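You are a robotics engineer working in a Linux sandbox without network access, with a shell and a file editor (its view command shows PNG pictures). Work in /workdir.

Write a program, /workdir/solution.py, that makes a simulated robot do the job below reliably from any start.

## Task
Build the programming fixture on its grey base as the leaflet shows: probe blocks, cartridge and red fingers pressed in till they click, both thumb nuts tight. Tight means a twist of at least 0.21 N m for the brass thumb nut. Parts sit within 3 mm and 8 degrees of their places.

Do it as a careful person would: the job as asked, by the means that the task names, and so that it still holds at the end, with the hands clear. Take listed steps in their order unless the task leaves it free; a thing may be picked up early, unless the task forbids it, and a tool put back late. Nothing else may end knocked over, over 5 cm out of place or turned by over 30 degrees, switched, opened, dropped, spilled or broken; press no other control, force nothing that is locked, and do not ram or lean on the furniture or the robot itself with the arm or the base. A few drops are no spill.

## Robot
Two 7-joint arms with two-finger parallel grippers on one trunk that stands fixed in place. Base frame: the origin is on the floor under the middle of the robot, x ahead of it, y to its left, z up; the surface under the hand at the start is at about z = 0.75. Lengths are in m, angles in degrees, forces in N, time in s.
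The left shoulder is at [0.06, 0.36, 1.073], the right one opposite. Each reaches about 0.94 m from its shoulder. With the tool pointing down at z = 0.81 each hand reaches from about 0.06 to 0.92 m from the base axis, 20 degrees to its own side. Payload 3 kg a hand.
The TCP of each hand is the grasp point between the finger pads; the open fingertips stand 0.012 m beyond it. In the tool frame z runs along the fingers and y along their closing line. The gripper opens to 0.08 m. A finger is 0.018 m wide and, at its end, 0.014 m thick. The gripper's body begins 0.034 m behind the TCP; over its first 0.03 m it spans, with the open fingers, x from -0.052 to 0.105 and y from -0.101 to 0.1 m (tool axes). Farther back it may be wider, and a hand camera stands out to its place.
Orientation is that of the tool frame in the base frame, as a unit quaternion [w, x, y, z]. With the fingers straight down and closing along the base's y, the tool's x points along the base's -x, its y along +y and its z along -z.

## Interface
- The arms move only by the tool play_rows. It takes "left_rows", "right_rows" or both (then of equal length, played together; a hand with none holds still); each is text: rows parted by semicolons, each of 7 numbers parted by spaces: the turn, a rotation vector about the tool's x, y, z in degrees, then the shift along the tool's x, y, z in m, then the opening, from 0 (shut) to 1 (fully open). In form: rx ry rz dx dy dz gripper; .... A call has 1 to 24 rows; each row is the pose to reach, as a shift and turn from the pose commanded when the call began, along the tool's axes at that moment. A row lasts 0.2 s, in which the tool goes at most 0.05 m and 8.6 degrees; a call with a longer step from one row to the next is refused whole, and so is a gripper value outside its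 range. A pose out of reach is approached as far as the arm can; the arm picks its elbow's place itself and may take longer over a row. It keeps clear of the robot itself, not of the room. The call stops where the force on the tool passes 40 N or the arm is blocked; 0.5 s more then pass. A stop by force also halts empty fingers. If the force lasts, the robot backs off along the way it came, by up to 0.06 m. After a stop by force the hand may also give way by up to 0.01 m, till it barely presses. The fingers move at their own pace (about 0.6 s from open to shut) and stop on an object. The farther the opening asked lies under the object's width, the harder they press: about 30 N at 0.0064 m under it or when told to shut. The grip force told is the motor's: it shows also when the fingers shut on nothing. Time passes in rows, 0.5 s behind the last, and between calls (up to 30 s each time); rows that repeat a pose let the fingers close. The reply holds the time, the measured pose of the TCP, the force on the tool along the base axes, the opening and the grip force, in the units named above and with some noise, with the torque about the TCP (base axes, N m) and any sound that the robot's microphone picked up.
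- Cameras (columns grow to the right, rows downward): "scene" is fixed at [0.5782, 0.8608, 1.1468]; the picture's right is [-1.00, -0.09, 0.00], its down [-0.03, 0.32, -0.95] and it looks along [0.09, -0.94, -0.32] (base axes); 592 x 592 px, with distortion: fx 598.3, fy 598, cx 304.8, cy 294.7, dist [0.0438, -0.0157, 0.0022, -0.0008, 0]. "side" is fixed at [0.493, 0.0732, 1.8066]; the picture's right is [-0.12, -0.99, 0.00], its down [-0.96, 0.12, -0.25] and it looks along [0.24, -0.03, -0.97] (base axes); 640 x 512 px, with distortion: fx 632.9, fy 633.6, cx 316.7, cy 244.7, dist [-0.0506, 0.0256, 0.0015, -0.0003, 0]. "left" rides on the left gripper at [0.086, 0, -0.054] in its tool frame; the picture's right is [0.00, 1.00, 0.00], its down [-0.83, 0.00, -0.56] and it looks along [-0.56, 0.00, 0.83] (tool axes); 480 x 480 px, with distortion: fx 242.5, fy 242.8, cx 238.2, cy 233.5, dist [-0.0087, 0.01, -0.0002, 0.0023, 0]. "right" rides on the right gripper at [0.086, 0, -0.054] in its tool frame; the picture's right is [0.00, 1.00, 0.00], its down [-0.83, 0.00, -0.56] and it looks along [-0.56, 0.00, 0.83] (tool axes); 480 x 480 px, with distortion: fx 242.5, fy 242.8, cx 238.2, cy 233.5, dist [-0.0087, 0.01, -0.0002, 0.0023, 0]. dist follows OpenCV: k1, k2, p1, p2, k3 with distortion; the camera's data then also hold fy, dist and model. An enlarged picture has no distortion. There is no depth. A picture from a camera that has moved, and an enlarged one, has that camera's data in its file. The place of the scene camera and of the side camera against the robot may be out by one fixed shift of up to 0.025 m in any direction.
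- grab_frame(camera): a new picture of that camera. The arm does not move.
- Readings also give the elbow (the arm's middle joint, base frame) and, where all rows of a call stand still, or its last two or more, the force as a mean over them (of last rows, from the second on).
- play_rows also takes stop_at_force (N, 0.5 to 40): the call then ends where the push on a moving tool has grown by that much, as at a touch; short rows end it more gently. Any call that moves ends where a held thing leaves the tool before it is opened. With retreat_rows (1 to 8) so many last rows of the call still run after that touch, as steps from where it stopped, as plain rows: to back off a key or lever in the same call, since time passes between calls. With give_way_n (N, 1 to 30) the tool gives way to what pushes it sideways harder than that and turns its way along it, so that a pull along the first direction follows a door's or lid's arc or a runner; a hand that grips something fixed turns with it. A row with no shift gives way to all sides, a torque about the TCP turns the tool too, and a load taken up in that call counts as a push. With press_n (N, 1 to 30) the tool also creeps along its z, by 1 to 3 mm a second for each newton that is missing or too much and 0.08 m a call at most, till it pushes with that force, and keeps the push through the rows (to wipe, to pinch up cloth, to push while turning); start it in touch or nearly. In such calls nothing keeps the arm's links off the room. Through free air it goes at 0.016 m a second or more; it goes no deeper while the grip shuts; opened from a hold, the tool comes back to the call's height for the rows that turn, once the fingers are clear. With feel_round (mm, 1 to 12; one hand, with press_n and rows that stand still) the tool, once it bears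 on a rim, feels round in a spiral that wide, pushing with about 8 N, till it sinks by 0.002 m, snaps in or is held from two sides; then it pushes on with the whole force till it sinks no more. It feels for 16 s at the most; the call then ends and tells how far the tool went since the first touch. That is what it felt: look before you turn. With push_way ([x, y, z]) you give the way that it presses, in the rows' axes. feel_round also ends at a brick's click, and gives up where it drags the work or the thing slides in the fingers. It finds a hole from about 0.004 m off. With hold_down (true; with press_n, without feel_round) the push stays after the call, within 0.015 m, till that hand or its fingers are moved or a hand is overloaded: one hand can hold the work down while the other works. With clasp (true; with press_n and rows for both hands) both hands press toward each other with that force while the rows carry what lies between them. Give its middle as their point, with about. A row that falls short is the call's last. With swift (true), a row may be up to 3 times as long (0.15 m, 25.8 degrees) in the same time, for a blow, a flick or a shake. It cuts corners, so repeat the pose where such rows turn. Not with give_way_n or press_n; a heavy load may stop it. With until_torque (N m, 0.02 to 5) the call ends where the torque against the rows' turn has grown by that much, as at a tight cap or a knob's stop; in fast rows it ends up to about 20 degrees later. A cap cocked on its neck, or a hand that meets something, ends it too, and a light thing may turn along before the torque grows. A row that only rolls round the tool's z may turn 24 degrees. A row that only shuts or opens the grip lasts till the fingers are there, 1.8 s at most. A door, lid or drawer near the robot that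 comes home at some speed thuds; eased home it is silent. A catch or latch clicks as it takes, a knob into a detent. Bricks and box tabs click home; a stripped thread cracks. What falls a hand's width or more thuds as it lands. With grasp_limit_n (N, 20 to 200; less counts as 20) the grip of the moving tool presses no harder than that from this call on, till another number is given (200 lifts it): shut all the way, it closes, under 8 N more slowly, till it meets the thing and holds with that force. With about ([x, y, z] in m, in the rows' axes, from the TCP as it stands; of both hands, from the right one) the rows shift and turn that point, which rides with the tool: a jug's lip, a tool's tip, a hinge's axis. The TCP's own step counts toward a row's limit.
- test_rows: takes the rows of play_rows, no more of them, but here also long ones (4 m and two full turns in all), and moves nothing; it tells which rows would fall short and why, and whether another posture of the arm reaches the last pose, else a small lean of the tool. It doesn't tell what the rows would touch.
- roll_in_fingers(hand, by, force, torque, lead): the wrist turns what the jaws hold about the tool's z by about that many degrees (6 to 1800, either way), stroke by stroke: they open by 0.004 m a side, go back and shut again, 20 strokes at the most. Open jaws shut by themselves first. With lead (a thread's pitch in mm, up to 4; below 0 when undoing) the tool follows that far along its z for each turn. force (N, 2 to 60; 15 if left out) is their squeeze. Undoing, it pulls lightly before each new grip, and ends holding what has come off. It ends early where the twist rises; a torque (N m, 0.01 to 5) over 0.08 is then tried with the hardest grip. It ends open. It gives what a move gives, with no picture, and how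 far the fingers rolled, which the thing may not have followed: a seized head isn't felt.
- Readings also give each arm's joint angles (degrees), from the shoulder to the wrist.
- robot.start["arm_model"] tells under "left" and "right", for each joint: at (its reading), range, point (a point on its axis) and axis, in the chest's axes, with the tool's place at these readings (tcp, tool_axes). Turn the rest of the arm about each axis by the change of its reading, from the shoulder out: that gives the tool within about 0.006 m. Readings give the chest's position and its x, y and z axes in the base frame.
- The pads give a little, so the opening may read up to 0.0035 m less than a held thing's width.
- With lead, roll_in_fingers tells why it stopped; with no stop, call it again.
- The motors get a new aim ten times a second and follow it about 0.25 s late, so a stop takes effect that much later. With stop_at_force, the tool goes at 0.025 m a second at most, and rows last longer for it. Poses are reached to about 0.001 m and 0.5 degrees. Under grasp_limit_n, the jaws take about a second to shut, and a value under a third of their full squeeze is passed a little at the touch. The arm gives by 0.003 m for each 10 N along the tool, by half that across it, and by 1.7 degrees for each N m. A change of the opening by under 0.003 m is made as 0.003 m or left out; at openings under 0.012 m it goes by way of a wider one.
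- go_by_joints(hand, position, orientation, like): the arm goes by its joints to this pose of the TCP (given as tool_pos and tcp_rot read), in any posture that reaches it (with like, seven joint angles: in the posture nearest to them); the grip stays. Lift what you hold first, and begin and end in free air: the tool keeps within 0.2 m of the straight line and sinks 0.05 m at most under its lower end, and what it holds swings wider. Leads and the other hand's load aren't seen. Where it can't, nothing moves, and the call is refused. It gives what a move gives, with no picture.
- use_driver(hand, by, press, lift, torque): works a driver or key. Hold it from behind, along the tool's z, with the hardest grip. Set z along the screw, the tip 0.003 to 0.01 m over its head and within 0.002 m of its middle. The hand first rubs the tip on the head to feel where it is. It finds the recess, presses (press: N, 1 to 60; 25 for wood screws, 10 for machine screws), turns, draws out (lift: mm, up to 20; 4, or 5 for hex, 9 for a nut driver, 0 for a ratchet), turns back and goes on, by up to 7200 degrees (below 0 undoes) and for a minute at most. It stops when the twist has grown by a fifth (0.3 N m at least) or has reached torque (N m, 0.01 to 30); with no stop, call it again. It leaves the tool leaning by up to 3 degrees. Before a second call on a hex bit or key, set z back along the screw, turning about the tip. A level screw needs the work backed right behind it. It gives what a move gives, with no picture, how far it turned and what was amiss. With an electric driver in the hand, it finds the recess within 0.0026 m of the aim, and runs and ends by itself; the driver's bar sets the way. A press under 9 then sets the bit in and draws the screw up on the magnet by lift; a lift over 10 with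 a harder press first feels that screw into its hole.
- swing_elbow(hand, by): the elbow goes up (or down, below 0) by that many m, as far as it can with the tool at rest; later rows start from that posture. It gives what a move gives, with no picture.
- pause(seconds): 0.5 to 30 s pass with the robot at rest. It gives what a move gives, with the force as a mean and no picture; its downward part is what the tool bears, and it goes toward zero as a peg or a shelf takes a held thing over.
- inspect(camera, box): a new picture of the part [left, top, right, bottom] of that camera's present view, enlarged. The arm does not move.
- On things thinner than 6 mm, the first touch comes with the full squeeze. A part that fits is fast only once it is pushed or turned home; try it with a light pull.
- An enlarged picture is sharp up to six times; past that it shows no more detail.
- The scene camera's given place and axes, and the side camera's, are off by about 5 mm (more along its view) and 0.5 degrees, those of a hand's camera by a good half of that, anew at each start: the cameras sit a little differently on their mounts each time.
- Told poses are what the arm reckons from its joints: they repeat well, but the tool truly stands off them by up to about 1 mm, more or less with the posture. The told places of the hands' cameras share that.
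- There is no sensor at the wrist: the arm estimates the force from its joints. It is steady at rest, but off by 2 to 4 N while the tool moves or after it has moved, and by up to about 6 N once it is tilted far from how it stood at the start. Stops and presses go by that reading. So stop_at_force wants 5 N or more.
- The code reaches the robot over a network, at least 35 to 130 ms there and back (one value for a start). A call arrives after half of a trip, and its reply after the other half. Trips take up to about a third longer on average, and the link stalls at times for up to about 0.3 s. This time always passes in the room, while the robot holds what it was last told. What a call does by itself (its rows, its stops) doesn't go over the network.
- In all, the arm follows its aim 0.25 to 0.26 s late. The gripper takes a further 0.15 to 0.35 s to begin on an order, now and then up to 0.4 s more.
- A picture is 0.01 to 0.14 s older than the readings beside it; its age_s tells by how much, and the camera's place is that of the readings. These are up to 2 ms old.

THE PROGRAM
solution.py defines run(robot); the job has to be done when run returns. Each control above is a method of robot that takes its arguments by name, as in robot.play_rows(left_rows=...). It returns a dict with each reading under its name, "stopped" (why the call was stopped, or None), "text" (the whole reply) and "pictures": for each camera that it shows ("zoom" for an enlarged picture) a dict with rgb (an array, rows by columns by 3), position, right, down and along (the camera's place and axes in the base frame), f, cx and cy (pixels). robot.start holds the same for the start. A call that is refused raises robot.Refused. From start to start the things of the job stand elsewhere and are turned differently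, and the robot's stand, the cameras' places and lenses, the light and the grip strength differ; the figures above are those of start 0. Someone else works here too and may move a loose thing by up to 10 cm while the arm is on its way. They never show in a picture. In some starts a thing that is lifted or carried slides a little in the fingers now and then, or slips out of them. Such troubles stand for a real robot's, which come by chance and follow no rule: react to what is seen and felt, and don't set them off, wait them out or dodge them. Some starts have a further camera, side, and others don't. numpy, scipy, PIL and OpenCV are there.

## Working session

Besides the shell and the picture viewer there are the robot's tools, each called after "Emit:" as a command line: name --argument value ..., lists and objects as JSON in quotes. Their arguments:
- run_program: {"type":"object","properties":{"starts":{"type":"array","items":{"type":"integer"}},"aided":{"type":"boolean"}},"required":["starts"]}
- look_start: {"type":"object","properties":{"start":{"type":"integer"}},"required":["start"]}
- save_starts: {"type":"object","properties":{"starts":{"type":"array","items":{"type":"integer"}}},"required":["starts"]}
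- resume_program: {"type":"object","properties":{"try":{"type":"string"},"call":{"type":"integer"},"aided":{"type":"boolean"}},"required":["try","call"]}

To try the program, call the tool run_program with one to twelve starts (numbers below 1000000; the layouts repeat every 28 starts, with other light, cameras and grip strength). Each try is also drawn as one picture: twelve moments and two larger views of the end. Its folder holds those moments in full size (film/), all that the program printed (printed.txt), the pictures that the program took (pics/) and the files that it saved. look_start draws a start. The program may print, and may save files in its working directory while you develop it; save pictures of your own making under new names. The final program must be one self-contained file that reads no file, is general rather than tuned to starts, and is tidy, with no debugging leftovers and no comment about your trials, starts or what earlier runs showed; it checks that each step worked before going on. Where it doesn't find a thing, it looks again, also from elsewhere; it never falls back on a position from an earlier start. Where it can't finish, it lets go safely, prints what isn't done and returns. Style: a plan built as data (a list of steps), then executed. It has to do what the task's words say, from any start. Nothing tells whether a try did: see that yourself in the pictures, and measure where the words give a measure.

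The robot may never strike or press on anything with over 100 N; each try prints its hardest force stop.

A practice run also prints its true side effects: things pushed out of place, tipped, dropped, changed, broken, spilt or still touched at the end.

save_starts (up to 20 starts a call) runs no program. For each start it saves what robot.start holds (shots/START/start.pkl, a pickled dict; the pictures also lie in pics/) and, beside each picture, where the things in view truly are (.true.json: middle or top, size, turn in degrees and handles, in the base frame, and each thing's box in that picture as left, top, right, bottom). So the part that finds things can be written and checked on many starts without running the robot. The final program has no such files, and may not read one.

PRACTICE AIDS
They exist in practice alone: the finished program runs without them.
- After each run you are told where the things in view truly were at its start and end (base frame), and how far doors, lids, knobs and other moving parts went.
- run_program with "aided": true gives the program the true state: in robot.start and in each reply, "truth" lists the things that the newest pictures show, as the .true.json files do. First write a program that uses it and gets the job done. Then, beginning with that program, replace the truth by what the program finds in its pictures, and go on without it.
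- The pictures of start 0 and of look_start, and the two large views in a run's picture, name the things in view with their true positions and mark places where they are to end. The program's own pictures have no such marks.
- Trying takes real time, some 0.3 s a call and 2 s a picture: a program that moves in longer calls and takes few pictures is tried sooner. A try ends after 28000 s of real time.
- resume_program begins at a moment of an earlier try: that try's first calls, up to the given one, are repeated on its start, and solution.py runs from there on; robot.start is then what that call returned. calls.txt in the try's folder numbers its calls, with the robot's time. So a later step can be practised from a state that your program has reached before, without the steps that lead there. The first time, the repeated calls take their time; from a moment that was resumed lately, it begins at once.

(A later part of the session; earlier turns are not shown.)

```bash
            raise Trouble(f"no hand can bring the {step.kind.name} to its place")
        return thing, transfers

    def carry_out(self, step):
        for attempt in range(5):
            try:
                self.search([step.kind])
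                thing, transfers = self.route(step)
                self.pick(thing, transfers[0])
                if len(transfers) == 1:
                    return self.insert(transfers[0].arm, step, transfers[0].goal)
                self.set_down(transfers[0].arm, transfers[0].goal)
            except Trouble as trouble:
                print(trouble)
                if self.busy.load:
                    raise
        raise Trouble("gave up")


def run(robot):
    job = Job(robot)
    try:
        job.prepare()
        for step in PLAN:
            job.carry_out(step)
    except Trouble as trouble:
        print(trouble)
    job.park(job.busy)
E
cat > dev/debug.py <<'E'


# ======== debug hooks (development only)
import pickle as _pk, time as _time, traceback as _tb, sys as _sys, io as _io
np.set_printoptions(precision=2, suppress=True, linewidth=170)
_LOG = []; _FITS = []; _S = dict(n=0, truth=None, clock=0, job=None); _STATES = {}
_print = print
def print(*a, **k):
    b = _io.StringIO(); _print(*a, file=b); _LOG.append(f"[{_S['n']}] " + b.getvalue().rstrip())
    if not b.getvalue().startswith(' '): _print(f"[{_S['n']}]", *a)
def _log(*a): print(' ', *a)
def _pp(T): return f"{T[:3,3]*1e3} r{rotvec(T[:3,:3])}"
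class _Robot:
    def __init__(s, r): s.r = r; s.start = r.start; s.Refused = r.Refused
    def __getattr__(s, name):
        def call(**kw):
            _S['n'] += 1
            rep = getattr(s.r, name)(**kw)
            if rep.get('truth'): _S['truth'] = rep['truth']
            if 'clock' in rep:
                _S['clock'] = rep['clock']
                side = kw.get('hand') or ('left' if 'left_rows' in kw else 'right' if 'right_rows' in kw else None)
                if side:
                    extra = [l for l in rep['text'].split('\n') if not l.startswith(('left_', 'right_', 'chest', 'clock')) and 'joints allow' not in l]
                    opts = {k: (np.round(v, 2).tolist() if isinstance(v, list) else v) for k, v in kw.items() if not k.endswith('_rows')}
                    _log('  call', name[:4], side[0], len(kw.get(side + '_rows', '').split(';')), opts or '', 't', rep['clock'], np.array(rep[side + '_tool_pos']) * 1e3, 'F', rep[side + '_force'], 'Tz', rep[side + '_ft_torque'][2], 'o', rep[side + '_opening'], rep[side + '_grasp_force'], 'j4', rep[side + '_joint angles'][3], 'j7', rep[side + '_joint angles'][6], rep['stopped'] or '', extra or '')
            return rep
        return call
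_fit = fit
def fit(views, shape, guess, freedom, prior=None, pivot=None, **kw):
    T, q = _fit(views, shape, guess, freedom, prior, pivot, **kw)
    name = next((k.name for k in KINDS if k.shape is shape), '?'); who = _sys._getframe(1).f_code.co_name
    ref = guess if prior is None else prior; ax = np.eye(3) if pivot is None else pivot[:3, :3]
    m = apply(T, shape.middle); tr = ''
    th = _S['truth']; th = th.get('things') if isinstance(th, dict) else th
    c = [t for t in th or [] if name in t['name'] or name == 'red finger' and 'red' in t['name']]
    if c:
        t = min(c, key=lambda t: norm(m - t['centre'])); tr = f"true-err {(m - t['centre'])*1e3} tilt {t['tilt']}"
    _log(f' fit#{len(_FITS)}', who, name, len(views), f'q={q:.2f}', m * 1e3, f'yaw {yaw_of(T):.2f} tilt {tilt_of(T):.1f}', 'd', ax.T @ (m - apply(ref, shape.middle)) * 1e3, ax.T @ rotvec(T[:3, :3] @ ref[:3, :3].T), tr)
    v = views[-1]; p, n = v.edges(shape, T)
    _FITS.append(dict(call=v.call, calls=[w.call for w in views], who=who, name=name, q=q, T=T, guess=guess, prior=prior, pivot=None if pivot is None else pivot.copy(), freedom=freedom, px=v.project(apply(T, p)).astype(np.float32), truth=c))
    return T, q
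_VIEWS = {}
_view = Arm.view
def _v(self, picture):
    v = _view(self, picture); v.call = _S['n']
    _VIEWS[v.call] = dict(camera=v.camera, tool=self.tool.copy(), opening=self.opening, side=self.side, things=[(t.kind.name, t.frame) for t in _S['job'].scene.things], truth=_S['truth'])
    return v
Arm.view = _v
_solve = solve_camera
def solve_camera(s, t):
    r = _solve(s, t); _log('calib', len(s), _pp(r[0]), _pp(r[1]), round(r[2], 2)); return r
def _wrap(name, after=None):
    f = getattr(Job, name)
    def g(self, *a, **k):
        _S['job'] = self
        if name == 'carry_out':
            _log('=== step', PLAN.index(a[0]), a[0].kind.name, 'clock', _S['clock'], 'real', round(_time.time() - _T0))
            _STATES[PLAN.index(a[0])] = dict(call=_S['n'], table=self.scene.table, busy=self.busy.side, things=[(KINDS.index(t.kind), t.frame.tolist(), PLAN.index(t.step) if t.step else None) for t in self.scene.things], arms={s: (x.correction.tolist(), x.base.tolist()) for s, x in self.arms.items()})
        r = f(self, *a, **k)
        if after: after(self, r)
        return r
    setattr(Job, name, g)
def _routed(self, r):
    for t in r[1]:
        e = t.goal @ t.grasp
        _log('route', r[0].middle * 1e3, t.arm.side, f'cost {t.cost:.1f} width {t.width} lean {np.degrees(np.arcsin(-e[2,0])):.0f} yaw {yaw_of(r[0].frame@t.grasp):.0f} -> {yaw_of(e):.0f} slack {t.arm.slack(e)*1e3:.0f} at', t.grasp[:3, 3] * 1e3)
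_wrap('route', _routed); _wrap('carry_out'); _wrap('prepare', lambda s, r: _log('missing', [k.name for k in s.scene.missing()]))
_T0 = _time.time(); _run = run
_RESUME = None
def run(robot):
    robot = _Robot(robot)
    if _RESUME:
        k, st = _RESUME; _S['n'] = st['call']
        robot.start = dict(robot.pause(seconds=0.5)); robot.start['pictures'] = {s: robot.grab_frame(camera=s)['pictures'][s] for s in ('left', 'right')}
        def prep(self):
            _S['job'] = self; self.scene.table = st['table']; self.busy = self.arms[st['busy']]
            self.scene.things = [Thing(KINDS[a], np.array(b), None if c is None else PLAN[c]) for a, b, c in st['things']]
            for s, (c, b) in st['arms'].items(): self.arms[s].correction = np.array(c); self.arms[s].base = np.array(b)
        Job.prepare = prep; co = Job.carry_out
        Job.carry_out = lambda self, step: co(self, step) if k[0] <= PLAN.index(step) <= k[1] else None
    try: _run(robot)
    except Exception: print('CRASH', _tb.format_exc()[-900:])
    finally:
        _print('real', round(_time.time() - _T0))
        open('log.txt', 'w').write('\n'.join(_LOG) + '\n'); _pk.dump(dict(fits=_FITS, views=_VIEWS, states=_STATES), open('log.pkl', 'wb'))
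E
cat > dev/build.py <<'E'
import sys,glob,pickle
s=''.join(open(f).read() for f in sorted(glob.glob('/workdir/src/*.py')))
open('/workdir/dev/core.py','w').write(s)
if len(sys.argv)>1:
    d=open('/workdir/dev/debug.py').read()
    if len(sys.argv)>3:
        st=pickle.load(open(f'/workdir/runs/{sys.argv[2]}/log.pkl','rb'))['states'][int(sys.argv[3])]
        d=d.replace('_RESUME = None',f"_RESUME = (({sys.argv[3]},{sys.argv[4] if len(sys.argv)>4 else 99}), {st!r})");print('resume at call',st['call'])
    s+=d
    if sys.argv[1].endswith('.py'): s+=open(sys.argv[1]).read()
open('/workdir/solution.py','w').write(s);compile(s,'s','exec')
E
cat > dev/show.py <<'E'
"""show.py RUN SIZE item...  (item: fit number, or cN for the picture of call N)"""
import sys,pickle,glob; sys.path.insert(0,'/workdir/dev')
from montage import montage
from PIL import Image
import numpy as np
run='/workdir/runs/'+sys.argv[1];F=pickle.load(open(run+'/log.pkl','rb'))['fits'];ims=[];lab=[];S=int(sys.argv[2])
for a in sys.argv[3:]:
    f=None if a[0]=='c' else F[int(a)];c=int(a[1:]) if f is None else f['call']
    im=np.array(Image.open(glob.glob(f'{run}/pics/{c:03d}_*.png')[0]).convert('RGB'))
    if f:
        for u in f['px']: im[int(round(u[1])):int(round(u[1]))+(2 if S<400 else 1),int(round(u[0])):int(round(u[0]))+(2 if S<400 else 1)]=(255,0,255)
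    ims.append(Image.fromarray(im));lab.append(a if f is None else f"{a} c{c} {f['who']} {f['name']} {f['q']:.2f}")
montage(ims,'/workdir/dev/m.png',min(len(ims),1600//S),(S,S),lab)
E
python3 dev/build.py debug; cd dev; time python3 -c "
from core import *
print([(k.name,len(k.shape.cloud)) for k in KINDS]); print(turn(y=-34.23)@turn(z=90))"
```

```text
[('grey base', 2224), ('blue tray', 4820), ('blue rack', 1692), ('nest plate', 580), ('pressure bar', 414), ('probe block', 204), ('cartridge', 200), ('thumb nut', 300), ('red finger', 206), ('black sleeve', 328), ('white sleeve', 216), ('locating pin', 132)]
[[ 1.83583405e-16 -8.26786155e-01 -5.62516359e-01]
 [ 1.00000000e+00  2.22044605e-16  0.00000000e+00]
 [ 1.24903723e-16 -5.62516359e-01  8.26786155e-01]]
real	0m0.574s
user	0m0.618s
sys	0m0.063s
```

Emit:
run_program --starts '[0]' --aided true

```text
start 0: the program ran to its end; ended at 1230 s after 780 calls; force stops 0; side effects: none; picture: runs/010_start0/film.png
truly, at the start (base frame, m): cream nest plate middle [0.658, 0.295, 0.769], turned -85.0 degrees; orange pressure bar middle [0.763, 0.304, 0.77], turned -85.0 degrees; short white sleeve middle [0.846, 0.39, 0.761], turned -85.0 degrees; long black sleeve middle [0.85, 0.338, 0.766], turned -85.0 degrees; short white sleeve middle [0.855, 0.286, 0.761], turned -85.0 degrees; long black sleeve middle [0.859, 0.234, 0.766], turned -85.0 degrees; steel locating pin middle [0.838, -0.173, 0.782], turned -100.0 degrees; steel locating pin middle [0.831, -0.213, 0.782], turned -100.0 degrees; steel locating pin middle [0.824, -0.252, 0.782], turned -100.0 degrees; steel locating pin middle [0.818, -0.292, 0.782], turned -100.0 degrees; brown probe block middle [0.708, -0.126,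 0.762], turned -48.0 degrees; red pressure finger middle [0.811, -0.331, 0.773], turned -100.0 degrees; brass thumb nut middle [0.675, -0.188, 0.757], turned -70.0 degrees; brown probe block middle [0.62, -0.127, 0.762], turned -121.0 degrees; red pressure finger middle [0.804, -0.371, 0.773], turned -100.0 degrees; brass thumb nut middle [0.617, -0.253, 0.757], turned -76.0 degrees
truly, at the end (base frame, m): cream nest plate middle [0.769, 0.04, 0.801], turned -90.0 degrees; orange pressure bar middle [0.77, 0.04, 0.832], turned -90.0 degrees; short white sleeve middle [0.77, 0.122, 0.787], turned -113.0 degrees; long black sleeve middle [0.77, 0.122, 0.812], turned -101.0 degrees; short white sleeve middle [0.771, -0.042, 0.787], turned -103.0 degrees; long black sleeve middle [0.77, -0.042, 0.82], turned -107.0 degrees; steel locating pin middle [0.639, 0.036, 0.755], turned -67.0 degrees; steel locating pin middle [0.789, 0.063, 0.806], turned -75.0 degrees; steel locating pin middle [0.746, 0.02, 0.808], turned -124.0 degrees; steel locating pin middle [0.741, 0.011, 0.809], turned -95.0 degrees; brown probe block middle [0.77, 0.008, 0.793], turned -90.0 degrees; red pressure finger middle [0.77, 0.072, 0.828], turned -97.0 degrees; brass thumb nut middle [0.77, 0.122, 0.84], turned -104.0 degrees; brown probe block middle [0.77, 0.072, 0.792], turned -90.0 degrees; red pressure finger middle [0.77, 0.008, 0.831], turned -86.0 degrees; brass thumb nut middle [0.77, -0.042, 0.847], turned -157.0 degrees
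[162] the cartridge is no longer where it was
real 966
```

```bash
cd /workdir; ls src dev runs; wc -l src/*
```

```text
dev:
basepos.py
build.py
cal.py
cal2.py
colours.py
core.py
debug.py
lib0.py
m.png
m2.png
m3.png
measure.py
measure2.py
montage.py
pics.py
show.py
side_0.png
side_12.png
side_18.png
side_24.png
side_6.png

runs:
003_start0
004_start0
005_start0
006_start0
007_start0
007_start1
007_start21
007_start6
008_start2
009_start0
010_start0

src:
a_geometry.py
b_parts.py
c_view.py
d_arm.py
e_scene.py
f_grips.py
g_job.py
  147 src/a_geometry.py
   99 src/b_parts.py
  157 src/c_view.py
  132 src/d_arm.py
  182 src/e_scene.py
   73 src/f_grips.py
  247 src/g_job.py
 1037 total
```

```bash
cd /workdir; cat src/a_geometry.py src/b_parts.py
```

```text
"""Builds the programming fixture shown on the leaflet, with two arms and their hand cameras.

The gold contacts on the base locate it and calibrate both cameras. Each part is then found by
its colour, measured by fitting its outline, taken with a grip that is within reach and clear
of its neighbours, measured again in the fingers, put home and checked. Lengths are in m,
angles in degrees, and poses are 4 x 4 matrices in the robot's base frame.
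"""
import functools
import itertools
from dataclasses import dataclass

import cv2
import numpy as np
from scipy import ndimage
from scipy.optimize import least_squares
from scipy.spatial import ConvexHull
from scipy.spatial.transform import Rotation

MM = 0.001
UP = np.array([0.0, 0.0, 1.0])


class Trouble(Exception):
    """A step did not go as it should."""


# ---------------------------------------------------------------- geometry

def pose(position=(0, 0, 0), axes=None):
    result = np.eye(4)
    result[:3, 3] = position
    if axes is not None:
        result[:3, :3] = axes
    return result


def turn(x=0.0, y=0.0, z=0.0):
    return Rotation.from_rotvec([x, y, z], degrees=True).as_matrix()


def rotvec(axes):
    return Rotation.from_matrix(axes).as_rotvec(degrees=True)


def inverse(frame):
    return pose(-frame[:3, :3].T @ frame[:3, 3], frame[:3, :3].T)


def apply(frame, points):
    return np.asarray(points) @ frame[:3, :3].T + frame[:3, 3]


def raised(frame, height):
    return pose(height * UP) @ frame


def yaw_of(frame):
    return np.degrees(np.arctan2(-frame[0, 1], frame[1, 1]))


def tilt_of(frame):
    return np.degrees(np.arccos(np.clip(frame[2, 2], -1, 1)))


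def wrap(angle, period=360.0):
    return (angle + period / 2) % period - period / 2


def norm(vectors):
    return np.linalg.norm(vectors, axis=-1)


def tool_axes(yaw, lean=0.0):
    """Fingers down and the camera facing along yaw; a lean swings the fingertips that way too."""
    return turn(z=yaw) @ turn(y=180 - lean)


def subdivide(starts, ends, counts):
    """Points spread evenly over line segments, and the segment that each lies on."""
    index = np.repeat(np.arange(len(counts)), counts)
    share = (np.arange(len(index)) - (np.cumsum(counts) - counts)[index] + 0.5) / counts[index]
    return starts[index] + share[:, None] * (ends - starts)[index], index


class Solid:
    """A convex body, given by its corners in mm."""

    def __init__(self, corners):
        self.corners = np.array(corners, float) * MM
        self.planes = np.unique(ConvexHull(self.corners).equations.round(6), axis=0)

    def distance(self, points):
        return (points @ self.planes[:, :3].T + self.planes[:, 3]).max(axis=-1)

    def hides(self, eye, points, grow):
        """Which points the body, grown by a margin, covers for an eye."""
        height = self.planes[:, :3] @ eye + self.planes[:, 3] - grow
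        rate = (points - eye) @ self.planes[:, :3].T + 1e-12
        crossing = -height / rate
        enters = np.where(rate < 0, crossing, 0).max(axis=1).clip(min=0)
        leaves = np.where(rate > 0, crossing, 1).min(axis=1).clip(max=1)
        return enters < leaves

    def surface(self, spacing):
        """A cloud of points on the body's surface."""
        low, high = self.corners.min(axis=0), self.corners.max(axis=0)
        ticks = [np.linspace(a, b, int((b - a) / spacing) + 2) for a, b in zip(low, high)]
        grid = np.stack(np.meshgrid(*ticks), axis=-1).reshape(-1, 3)
        heights = grid @ self.planes[:, :3].T + self.planes[:, 3]
        depth = heights.max(axis=1)
        points = grid - depth[:, None] * self.planes[heights.argmax(axis=1), :3]
        return points[(abs(depth) < spacing / 2) & (self.distance(points) < 0.3 * MM)]


def ring(radius, z, x=0.0, y=0.0):
    angles = np.linspace(0, 2 * np.pi, 36, endpoint=False)
    return np.c_[x + radius * np.cos(angles), y + radius * np.sin(angles), np.full(36, z)]


def oblong(length, width, z, x=0.0, y=0.0):
    return np.array([(x + a * length / 2, y + b * width / 2, z)
                     for a, b in ((-1, -1), (1, -1), (1, 1), (-1, 1))])


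def box(xs, ys, zs, bevel=0.0):
    corners = np.array(list(itertools.product(xs, ys, zs)), float)
    inward = np.sign(corners.mean(axis=0) - corners) * bevel
    return Solid(np.vstack([corners + inward * (1 - axis) for axis in np.eye(3)]))


def lathe(*profile, x=0.0, y=0.0):
    return Solid(np.vstack([ring(radius, z, x, y) for radius, z in profile]))


class Shape:
    """Convex solids, and the closed outlines (in mm) that show on their upper faces."""

    def __init__(self, solids, outlines=()):
        self.solids = solids
        self.outlines = [np.array(outline, float) * MM for outline in outlines]
        self.corners = np.vstack([solid.corners for solid in solids])
        low, high = self.corners.min(axis=0), self.corners.max(axis=0)
        self.middle, self.size = (low + high) / 2, high - low
        self.cloud = np.vstack([solid.surface(np.clip(np.ptp(solid.corners[:, 0]) / 8, 3 * MM, 7 * MM))
                                for solid in solids])


# ---------------------------------------------------------------- the parts and the plan

@dataclass(eq=False)
class Kind:
    """A kind of thing. Its frame lies under its middle, with x along its length. Sizes in mm."""
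    name: str
    shape: Shape
    colour: tuple = None     # ranges of hue, saturation and brightness against the table's
    count: int = 1
    period: float = 0        # the turn after which it looks the same; 0 for round things
    widths: tuple = ()       # between the fingers: across it and, if that is possible, along it
    offsets: tuple = (0,)    # where along it the fingers may take it
    fingertips: float = 0    # how high on it the fingertips stay
    shank: float = 0         # how much of it hangs in a hole


def sleeve_shape(height):
    return Shape([lathe((9, 0), (9, height))], [ring(9, height), ring(4.5, height)])


POSTS = (-82, 82)
STATIONS = (-32, 32)
PIN_HOLES = ((-23, 20), (41, 20), (-41, -20), (23, -20))
RACK_HOLES = (-100, -60, -20, 20, 60, 100)
STRIPS = ((-32, 0, 3.154), (32, 0, 3.154), (0, 48, 3.839))
CONTACTS = MM * np.array([(x + (k - 3.5) * pitch, y, 30.2) for x, y, pitch in STRIPS for k in range(8)])
BLUE = ((200, 235), (0.4, 1), (0.35, 2))

BASE = Kind("grey base", Shape(
    [box((-105, 105), (-70, 70), (0, 30), 2)]
    + [lathe((4, 30), (4, 97), (3, 98.3), x=x) for x in POSTS],
    [ring(3, 98.3, x) for x in POSTS]), ((-60, 300), (0, 0.3), (0.05, 0.7)), period=180)
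TRAY = Kind("blue tray", Shape(
    [box((-110, 110), (-142, 142), (0, 4))] + [box((x - 4, x + 4), (-135, 50), (4, 16)) for x in (-60, 60)]),
    BLUE, period=360)
RACK = Kind("blue rack", Shape(
    [box((-122, 122), (-22, 22), (3, 30)), box((-122, 122), (-35, 35), (0, 3))], [oblong(244, 44, 30)]),
    BLUE, period=180)
BLOCK = Kind("probe block", Shape([box((-18, 18), (-11, 11), (0, 16), 1.15)]),
             ((15, 33), (0.4, 1), (0.25, 1.4)), 2, 180, (22, 36), fingertips=7)
CARTRIDGE = Kind("cartridge", Shape([box((-22, 22), (-7, 7), (0, 30), 1.15)]),
                 ((100, 155), (0.25, 1), (0.2, 2)), 1, 180, (14, 44), fingertips=17)
WHITE_SLEEVE = Kind("white sleeve", sleeve_shape(14), None, 2, 0, (18,), fingertips=3.5)
BLACK_SLEEVE = Kind("black sleeve", sleeve_shape(24), ((-60, 300), (0, 1), (0, 0.33)), 2, 0, (18,), fingertips=11)
PLATE = Kind("nest plate", Shape(
    [box((-96, 96), (-28, 28), (0, 6), 0.15)],
    [oblong(191.7, 55.8, 6)] + [ring(4.75, 6, x) for x in POSTS] + [oblong(38.2, 24.2, 6, x) for x in STATIONS]
    + [ring(2.76, 6, x, y) for x, y in PIN_HOLES]),
    ((25, 75), (0.1, 0.35), (0.85, 2)), 1, 180, (56,), (-42, -38, 0, 38, 42), fingertips=-5)
BAR = Kind("pressure bar", Shape(
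    [box((-96, 96), (-15, 15), (0, 8))],
    [oblong(192, 30, 8)] + [ring(4.7, 8, x) for x in POSTS] + [ring(4.27, 8, x) for x in STATIONS]),
    ((18, 38), (0.5, 1), (0.5, 2)), 1, 180, (30,), (-30, -15, 0, 15, 30), fingertips=-4)
PIN = Kind("locating pin", Shape(
    [lathe((4.5, 8), (4.5, 16.3), (3, 20)), lathe((1.7, 0), (2.5, 1), (2.5, 8))], [ring(3, 20)]),
    None, 4, 0, (9,), fingertips=9.3, shank=8)
NUT = Kind("thumb nut", Shape(
    [lathe((13.5, 5), (13.5, 15)), lathe((7, 0), (7, 5))], [ring(13.5, 15), ring(4.3, 15)]),
    ((35, 58), (0.3, 1), (0.25, 2)), 2, 0, (28,), fingertips=3.5)
FINGER = Kind("red finger", Shape(
    [lathe((7.1, 25), (8, 25.9), (8, 36.1), (7.1, 37)), lathe((1.5, 0), (4, 5), (4, 25))]),
    ((-20, 12), (0.45, 1), (0.25, 2)), 2, 0, (16,), fingertips=26.5, shank=25)
KINDS = (BASE, TRAY, RACK, PLATE, BAR, BLOCK, CARTRIDGE, NUT, FINGER, BLACK_SLEEVE, WHITE_SLEEVE, PIN)


@dataclass(eq=False)
class Step:
    """One part to fit. Sizes in mm."""
    kind: Kind
    onto: Kind
    place: tuple     # in the frame of what it goes onto
    travel: float    # how far above its place it first meets the fixture
    finish: str      # press, slide (down a post), seat or screw


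PLAN = (
    [Step(BLOCK, BASE, (x, 0, 30), 6, "press") for x in STATIONS]
    + [Step(CARTRIDGE, BASE, (0, 48, 30), 6, "press")]
    + [Step(WHITE_SLEEVE, BASE, (x, 0, 30), 68.3, "slide") for x in POSTS]
    + [Step(PLATE, BASE, (0, 0, 44), 54.3, "seat")]
    + [Step(PIN, PLATE, (x, y, -2), 8, "seat") for x, y in PIN_HOLES]
    + [Step(BLACK_SLEEVE, BASE, (x, 0, 50), 48.3, "slide") for x in POSTS]
    + [Step(BAR, BASE, (0, 0, 74), 24.3, "seat")]
    + [Step(NUT, BASE, (x, 0, 82), 16.3, "screw") for x in POSTS]
    + [Step(FINGER, BAR, (x, 0, -17), 25, "press") for x in STATIONS]
)


@dataclass(eq=False)
class Thing:
    kind: Kind
    frame: np.ndarray
    step: Step = None    # the step that fitted it

    @property
    def middle(self):
        return apply(self.frame, self.kind.shape.middle)
```

```bash
cd /workdir; cat src/g_job.py
```

```text
# ---------------------------------------------------------------- the job

LOOKOUTS = (("right", 0.68, -0.16, 1.0, 0, -5), ("left", 0.70, 0.32, 1.0, 0, -8), ("right", 0.60, -0.28, 0.96, 0, 5),
            ("left", 0.60, 0.10, 1.0, 0, 0), ("right", 0.72, -0.30, 0.96, 50, 0), ("left", 0.72, 0.38, 0.96, -50, 0))


class Job:
    def __init__(self, robot):
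        self.robot = robot
        self.arms = {side: Arm(robot, side) for side in ("right", "left")}
        self.scene = Scene()
        self.busy = None

    # ---- moving about

    def park(self, arm):
        self.travel(arm, pose(arm.shoulder + (0.38, 0.10 * arm.outward, -0.07), tool_axes(0)))

    def use(self, arm):
        """Gives an arm the table to itself."""
        if self.busy not in (None, arm):
            self.park(self.busy)
        self.busy = arm
        return arm

    def travel(self, arm, goal):
        """Goes to a pose by a level way that passes over everything."""
        start = arm.tool
        cloud = self.scene.cloud(arm.load)
        line = np.linspace(start[:2, 3], goal[:2, 3], 20)
        aside = norm(cloud[:, None, :2] - line).min(axis=1)
        hanging = [(fingers_at(FULL_OPENING)[0].corners, 0.06), (HAND_CORNERS, 0.13)]
        if arm.load:
            corners = apply(arm.held, arm.load.kind.shape.corners)
            hanging.append((corners, norm(corners).max() + 0.015))
        level = max(cloud[aside < radius, 2].max(initial=self.scene.table) - (corners @ end[2, :3]).min() + 0.012
                    for corners, radius in hanging for end in (start, goal))
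        if start[2, 3] < level - 3 * MM:
            arm.move(raised(start, level - start[2, 3]), 0.02)
        arm.move(raised(goal, max(level - goal[2, 3], 0)))
        if goal[2, 3] < level:
            arm.move(goal, 0.015)

    # ---- looking

    def search(self, kinds):
        for side, x, y, z, yaw, lean in LOOKOUTS:
            if not self.scene.missing(kinds):
                return
            arm = self.use(self.arms[side])
            arm.grip = 1.0
            self.travel(arm, pose((x, y, z), tool_axes(yaw, lean)))
            self.scene.survey(arm, kinds)

    def calibrate(self, arm):
        """Finds how the hand's camera truly sits, and the base, from all round the gold contacts."""
        base = self.scene.all(BASE)[0]
        contacts = apply(base.frame, np.vstack([CONTACTS, CONTACTS * (1, -1, 1)]))
        sightings = []
        for roll, lean, distance in ((70, 18, 0.13), (20, 18, 0.13), (-30, 18, 0.13), (-80, 18, 0.13),
                                     (-130, 18, 0.13), (-50, 14, 0.2), (0, 33, 0.17), (0, 12, 0.11)):
            axes = tool_axes(arm.bearing(base.middle), lean)
            arm.move(pose(contacts.mean(axis=0) - distance * axes[:, 2], axes @ turn(z=-roll * arm.outward)))
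            arm.read(self.robot.pause(seconds=0.5))
            view = arm.look_at(contacts, 0.015)
            pixels = contact_pixels(view, contacts[0, 2])
            if pixels is not None:
                sightings.append((view, pixels))
                contacts = view.on_plane(pixels, contacts[0])
        if len(sightings) < 5:
            raise Trouble("the base's contacts are not to be seen")
        correction, arm.base, scatter = solve_camera(sightings, self.scene.table)
        if scatter > 1.5:
            raise Trouble("the views of the base disagree")
        arm.correction = arm.correction @ correction
        base.frame, self.scene.table = arm.base, arm.base[2, 3]

    def prepare(self):
        for arm in self.arms.values():
            self.park(arm)
        self.search([BASE])
        if self.scene.missing([BASE]):
            raise Trouble("the grey base is not to be found")
        for arm in self.arms.values():
            self.calibrate(self.use(arm))
        self.search(KINDS)

    def seat(self, step, arm=None):
        holder = arm.base if arm and step.onto is BASE else self.scene.all(step.onto)[0].frame
        return holder @ pose(np.array(step.place) * MM)

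    def check_load(self, arm):
        """Measures how the part lies in the fingers."""
        thing = arm.load
        if arm.opening < min(thing.kind.widths) * MM - 5 * MM:
            arm.load = None
            self.scene.forget(thing)
            raise Trouble(f"the {thing.kind.name} slipped out of the fingers")
        thing.frame = arm.tool @ arm.held
        view = self.scene.look_at(arm, thing, 8 * MM)
        frame, share = fit([view], thing.kind.shape, thing.frame, (0.5, 5, 0.5, 2, 0.5, 2), pivot=arm.tool)
        frame, share = fit([view], thing.kind.shape, frame, (0.5, 3, 0.5, 0.05, 0.5, 2), thing.frame, arm.tool)
        arm.held = inverse(arm.tool) @ frame

    # ---- taking and setting down

    def pick(self, thing, transfer):
        arm, kind = self.use(transfer.arm), thing.kind
        arm.grip = (transfer.width + SPARE) / FULL_OPENING
        over = kind.shape.size[2] - kind.fingertips * MM
        self.travel(arm, raised(thing.frame @ transfer.grasp, over + 0.035))
        views = []
        for height in (over + 4 * MM, 1 * MM, 0):
            arm.read(self.robot.pause(seconds=0.5))
            views = self.scene.measure(arm, thing, 5 * MM if not views else 2 * MM, views)
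            if not views:
                self.scene.forget(thing)
                raise Trouble(f"the {kind.name} is no longer where it was")
            if height:
                arm.move(raised(thing.frame @ transfer.grasp, height), 5 * MM, stop_at_force=9)
        arm.settle(thing.frame @ transfer.grasp)
        arm.set_opening(0, grasp_limit_n=60)
        if abs(arm.opening - transfer.width + MM) > 3 * MM:
            arm.set_opening(transfer.width + SPARE)
            raise Trouble(f"the fingers missed the {kind.name}")
        arm.load, arm.held = thing, inverse(arm.tool) @ thing.frame
        self.check_load(arm)
        arm.move(raised(arm.tool, (kind.shank + 8) * MM), 4 * MM)
        self.check_load(arm)

    def line_up(self, arm, goal, height):
        """Brings the part in the hand to a height over its goal."""
        reach = arm.load.kind.shape.size[0] / 2 if arm.load.kind.period else 0
        ends = apply(arm.held, np.unique([(-reach, 0, 0), (reach, 0, 0)], axis=0))
        arm.settle(raised(goal, height) @ inverse(arm.held), ends, 0.2 * MM + reach / 500)

    def height_over(self, arm, goal):
        return (arm.tool @ arm.held)[2, 3] - goal[2, 3]

    def release(self, arm):
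        thing = arm.load
        thing.frame = arm.tool @ arm.held
        arm.set_opening(arm.opening + SPARE)
        arm.load = None
        arm.move(raised(arm.tool, 0.045), 0.01)

    def set_down(self, arm, goal):
        self.travel(arm, raised(goal, 0.012) @ inverse(arm.held))
        self.check_load(arm)
        self.line_up(arm, goal, 3 * MM)
        arm.glide(raised(arm.tool, -3.5 * MM), MM, stop_at_force=6)
        thing = arm.load
        self.release(arm)
        thing.frame = goal

    def aim(self, arm, step, goal):
        """The step's place as the arm sees it from close by, turned as the goal is for round parts."""
        if step.onto is not BASE:
            holder = self.scene.all(step.onto)[0]
            view = self.scene.look_at(arm, holder, 0.03, self.seat(step)[:3, 3] + step.travel * MM * UP)
            frame, share = fit([view], holder.kind.shape, holder.frame, (0.05, 0.05, 0.3, 1, 1, 0.5))
            if share > 0.5:
                holder.frame = frame
        seat = self.seat(step, arm)
        return seat if step.kind.period else pose(seat[:3, 3], goal[:3, :3])

    def insert(self, arm, step, goal):
        thing, travel = arm.load, step.travel * MM
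        self.travel(arm, raised(goal, travel + 0.012) @ inverse(arm.held))
        arm.read(self.robot.pause(seconds=0.5))
        self.check_load(arm)
        goal = self.aim(arm, step, goal)
        self.line_up(arm, goal, travel + 2 * MM)
        end = self.release_height(step)
        stopped = arm.glide(raised(arm.tool, -min(7 * MM, travel)), MM, stop_at_force=7)
        if not stopped:
            stopped = arm.glide(raised(arm.tool, end - 0.7 * MM - self.height_over(arm, goal)), 2 * MM, stop_at_force=7)
        print("   height", self.height_over(arm, goal) / MM, stopped, arm.force)
        if step.finish == "press":
            reply = arm.play([np.eye(4)] * 10, press_n=28, push_way=(-arm.tool[2, :3]).tolist())
            print("   pressed", self.height_over(arm, goal) / MM, arm.force)
        if step.finish == "screw":
            for _ in range(4):
                reply = arm.read(self.robot.roll_in_fingers(hand=arm.side, by=1800, force=20, torque=0.3, lead=1.25))
                print("   rolled", self.height_over(arm, goal) / MM, arm.force)
                if self.height_over(arm, goal) < MM:
                    break
            arm.opening -= SPARE
        self.release(arm)
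        thing.frame, thing.step = goal, step
        arm.read(self.robot.pause(seconds=0.5))
        if not self.scene.measure(arm, thing, 2 * MM):
            print("   not seen in its place")

    def release_height(self, step):
        """Sleeves are let go before the post meets the palm, and slide the rest of the way."""
        return max(step.travel - step.kind.fingertips - 36, 0) * MM if step.finish == "slide" else 0.0

    def route(self, step):
        """The loose part and the transfers, by way of the table if need be, that suit a step best."""
        scene, options = self.scene, []
        loose = [thing for thing in scene.all(step.kind) if not thing.step]
        if not loose:
            raise Trouble(f"no {step.kind.name} is to be found")
        last = dict(upright=step.finish == "screw", height=self.release_height(step))
        for thing in loose:
            cloud = scene.cloud(thing)
            options += [(thing, [best_transfer(arm, step.kind, thing.frame, self.seat(step, arm), cloud, scene.table, **last)])
                        for arm in self.arms.values()]
            if not step.kind.shank and step.kind.shape.size.max() < 0.1:
                base = scene.all(BASE)[0].frame
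                spots = [base @ pose((x, y, 0)) for x in np.arange(-0.04, 0.11, 0.02) for y in (-0.13, -0.15, -0.17)]
                spot = max(spots, key=lambda spot: norm(cloud[:, :2] - spot[:2, 3]).min())
                for giver, taker in itertools.permutations(self.arms.values()):
                    options.append((thing, [
                        best_transfer(giver, step.kind, thing.frame, spot, cloud, scene.table),
                        best_transfer(taker, step.kind, spot, self.seat(step, taker), cloud, scene.table, **last)]))
        thing, transfers = min(options, key=lambda option: sum(transfer.cost + 3 for transfer in option[1]))
        if any(np.isinf(transfer.cost) for transfer in transfers):
            raise Trouble(f"no hand can bring the {step.kind.name} to its place")
        return thing, transfers

    def carry_out(self, step):
        for attempt in range(5):
            try:
                self.search([step.kind])
                thing, transfers = self.route(step)
                self.pick(thing, transfers[0])
                if len(transfers) == 1:
                    return self.insert(transfers[0].arm, step, transfers[0].goal)
                self.set_down(transfers[0].arm, transfers[0].goal)
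            except Trouble as trouble:
                print(trouble)
                if self.busy.load:
                    raise
        raise Trouble("gave up")


def run(robot):
    job = Job(robot)
    try:
        job.prepare()
        for step in PLAN:
            job.carry_out(step)
    except Trouble as trouble:
        print(trouble)
    job.park(job.busy)
```

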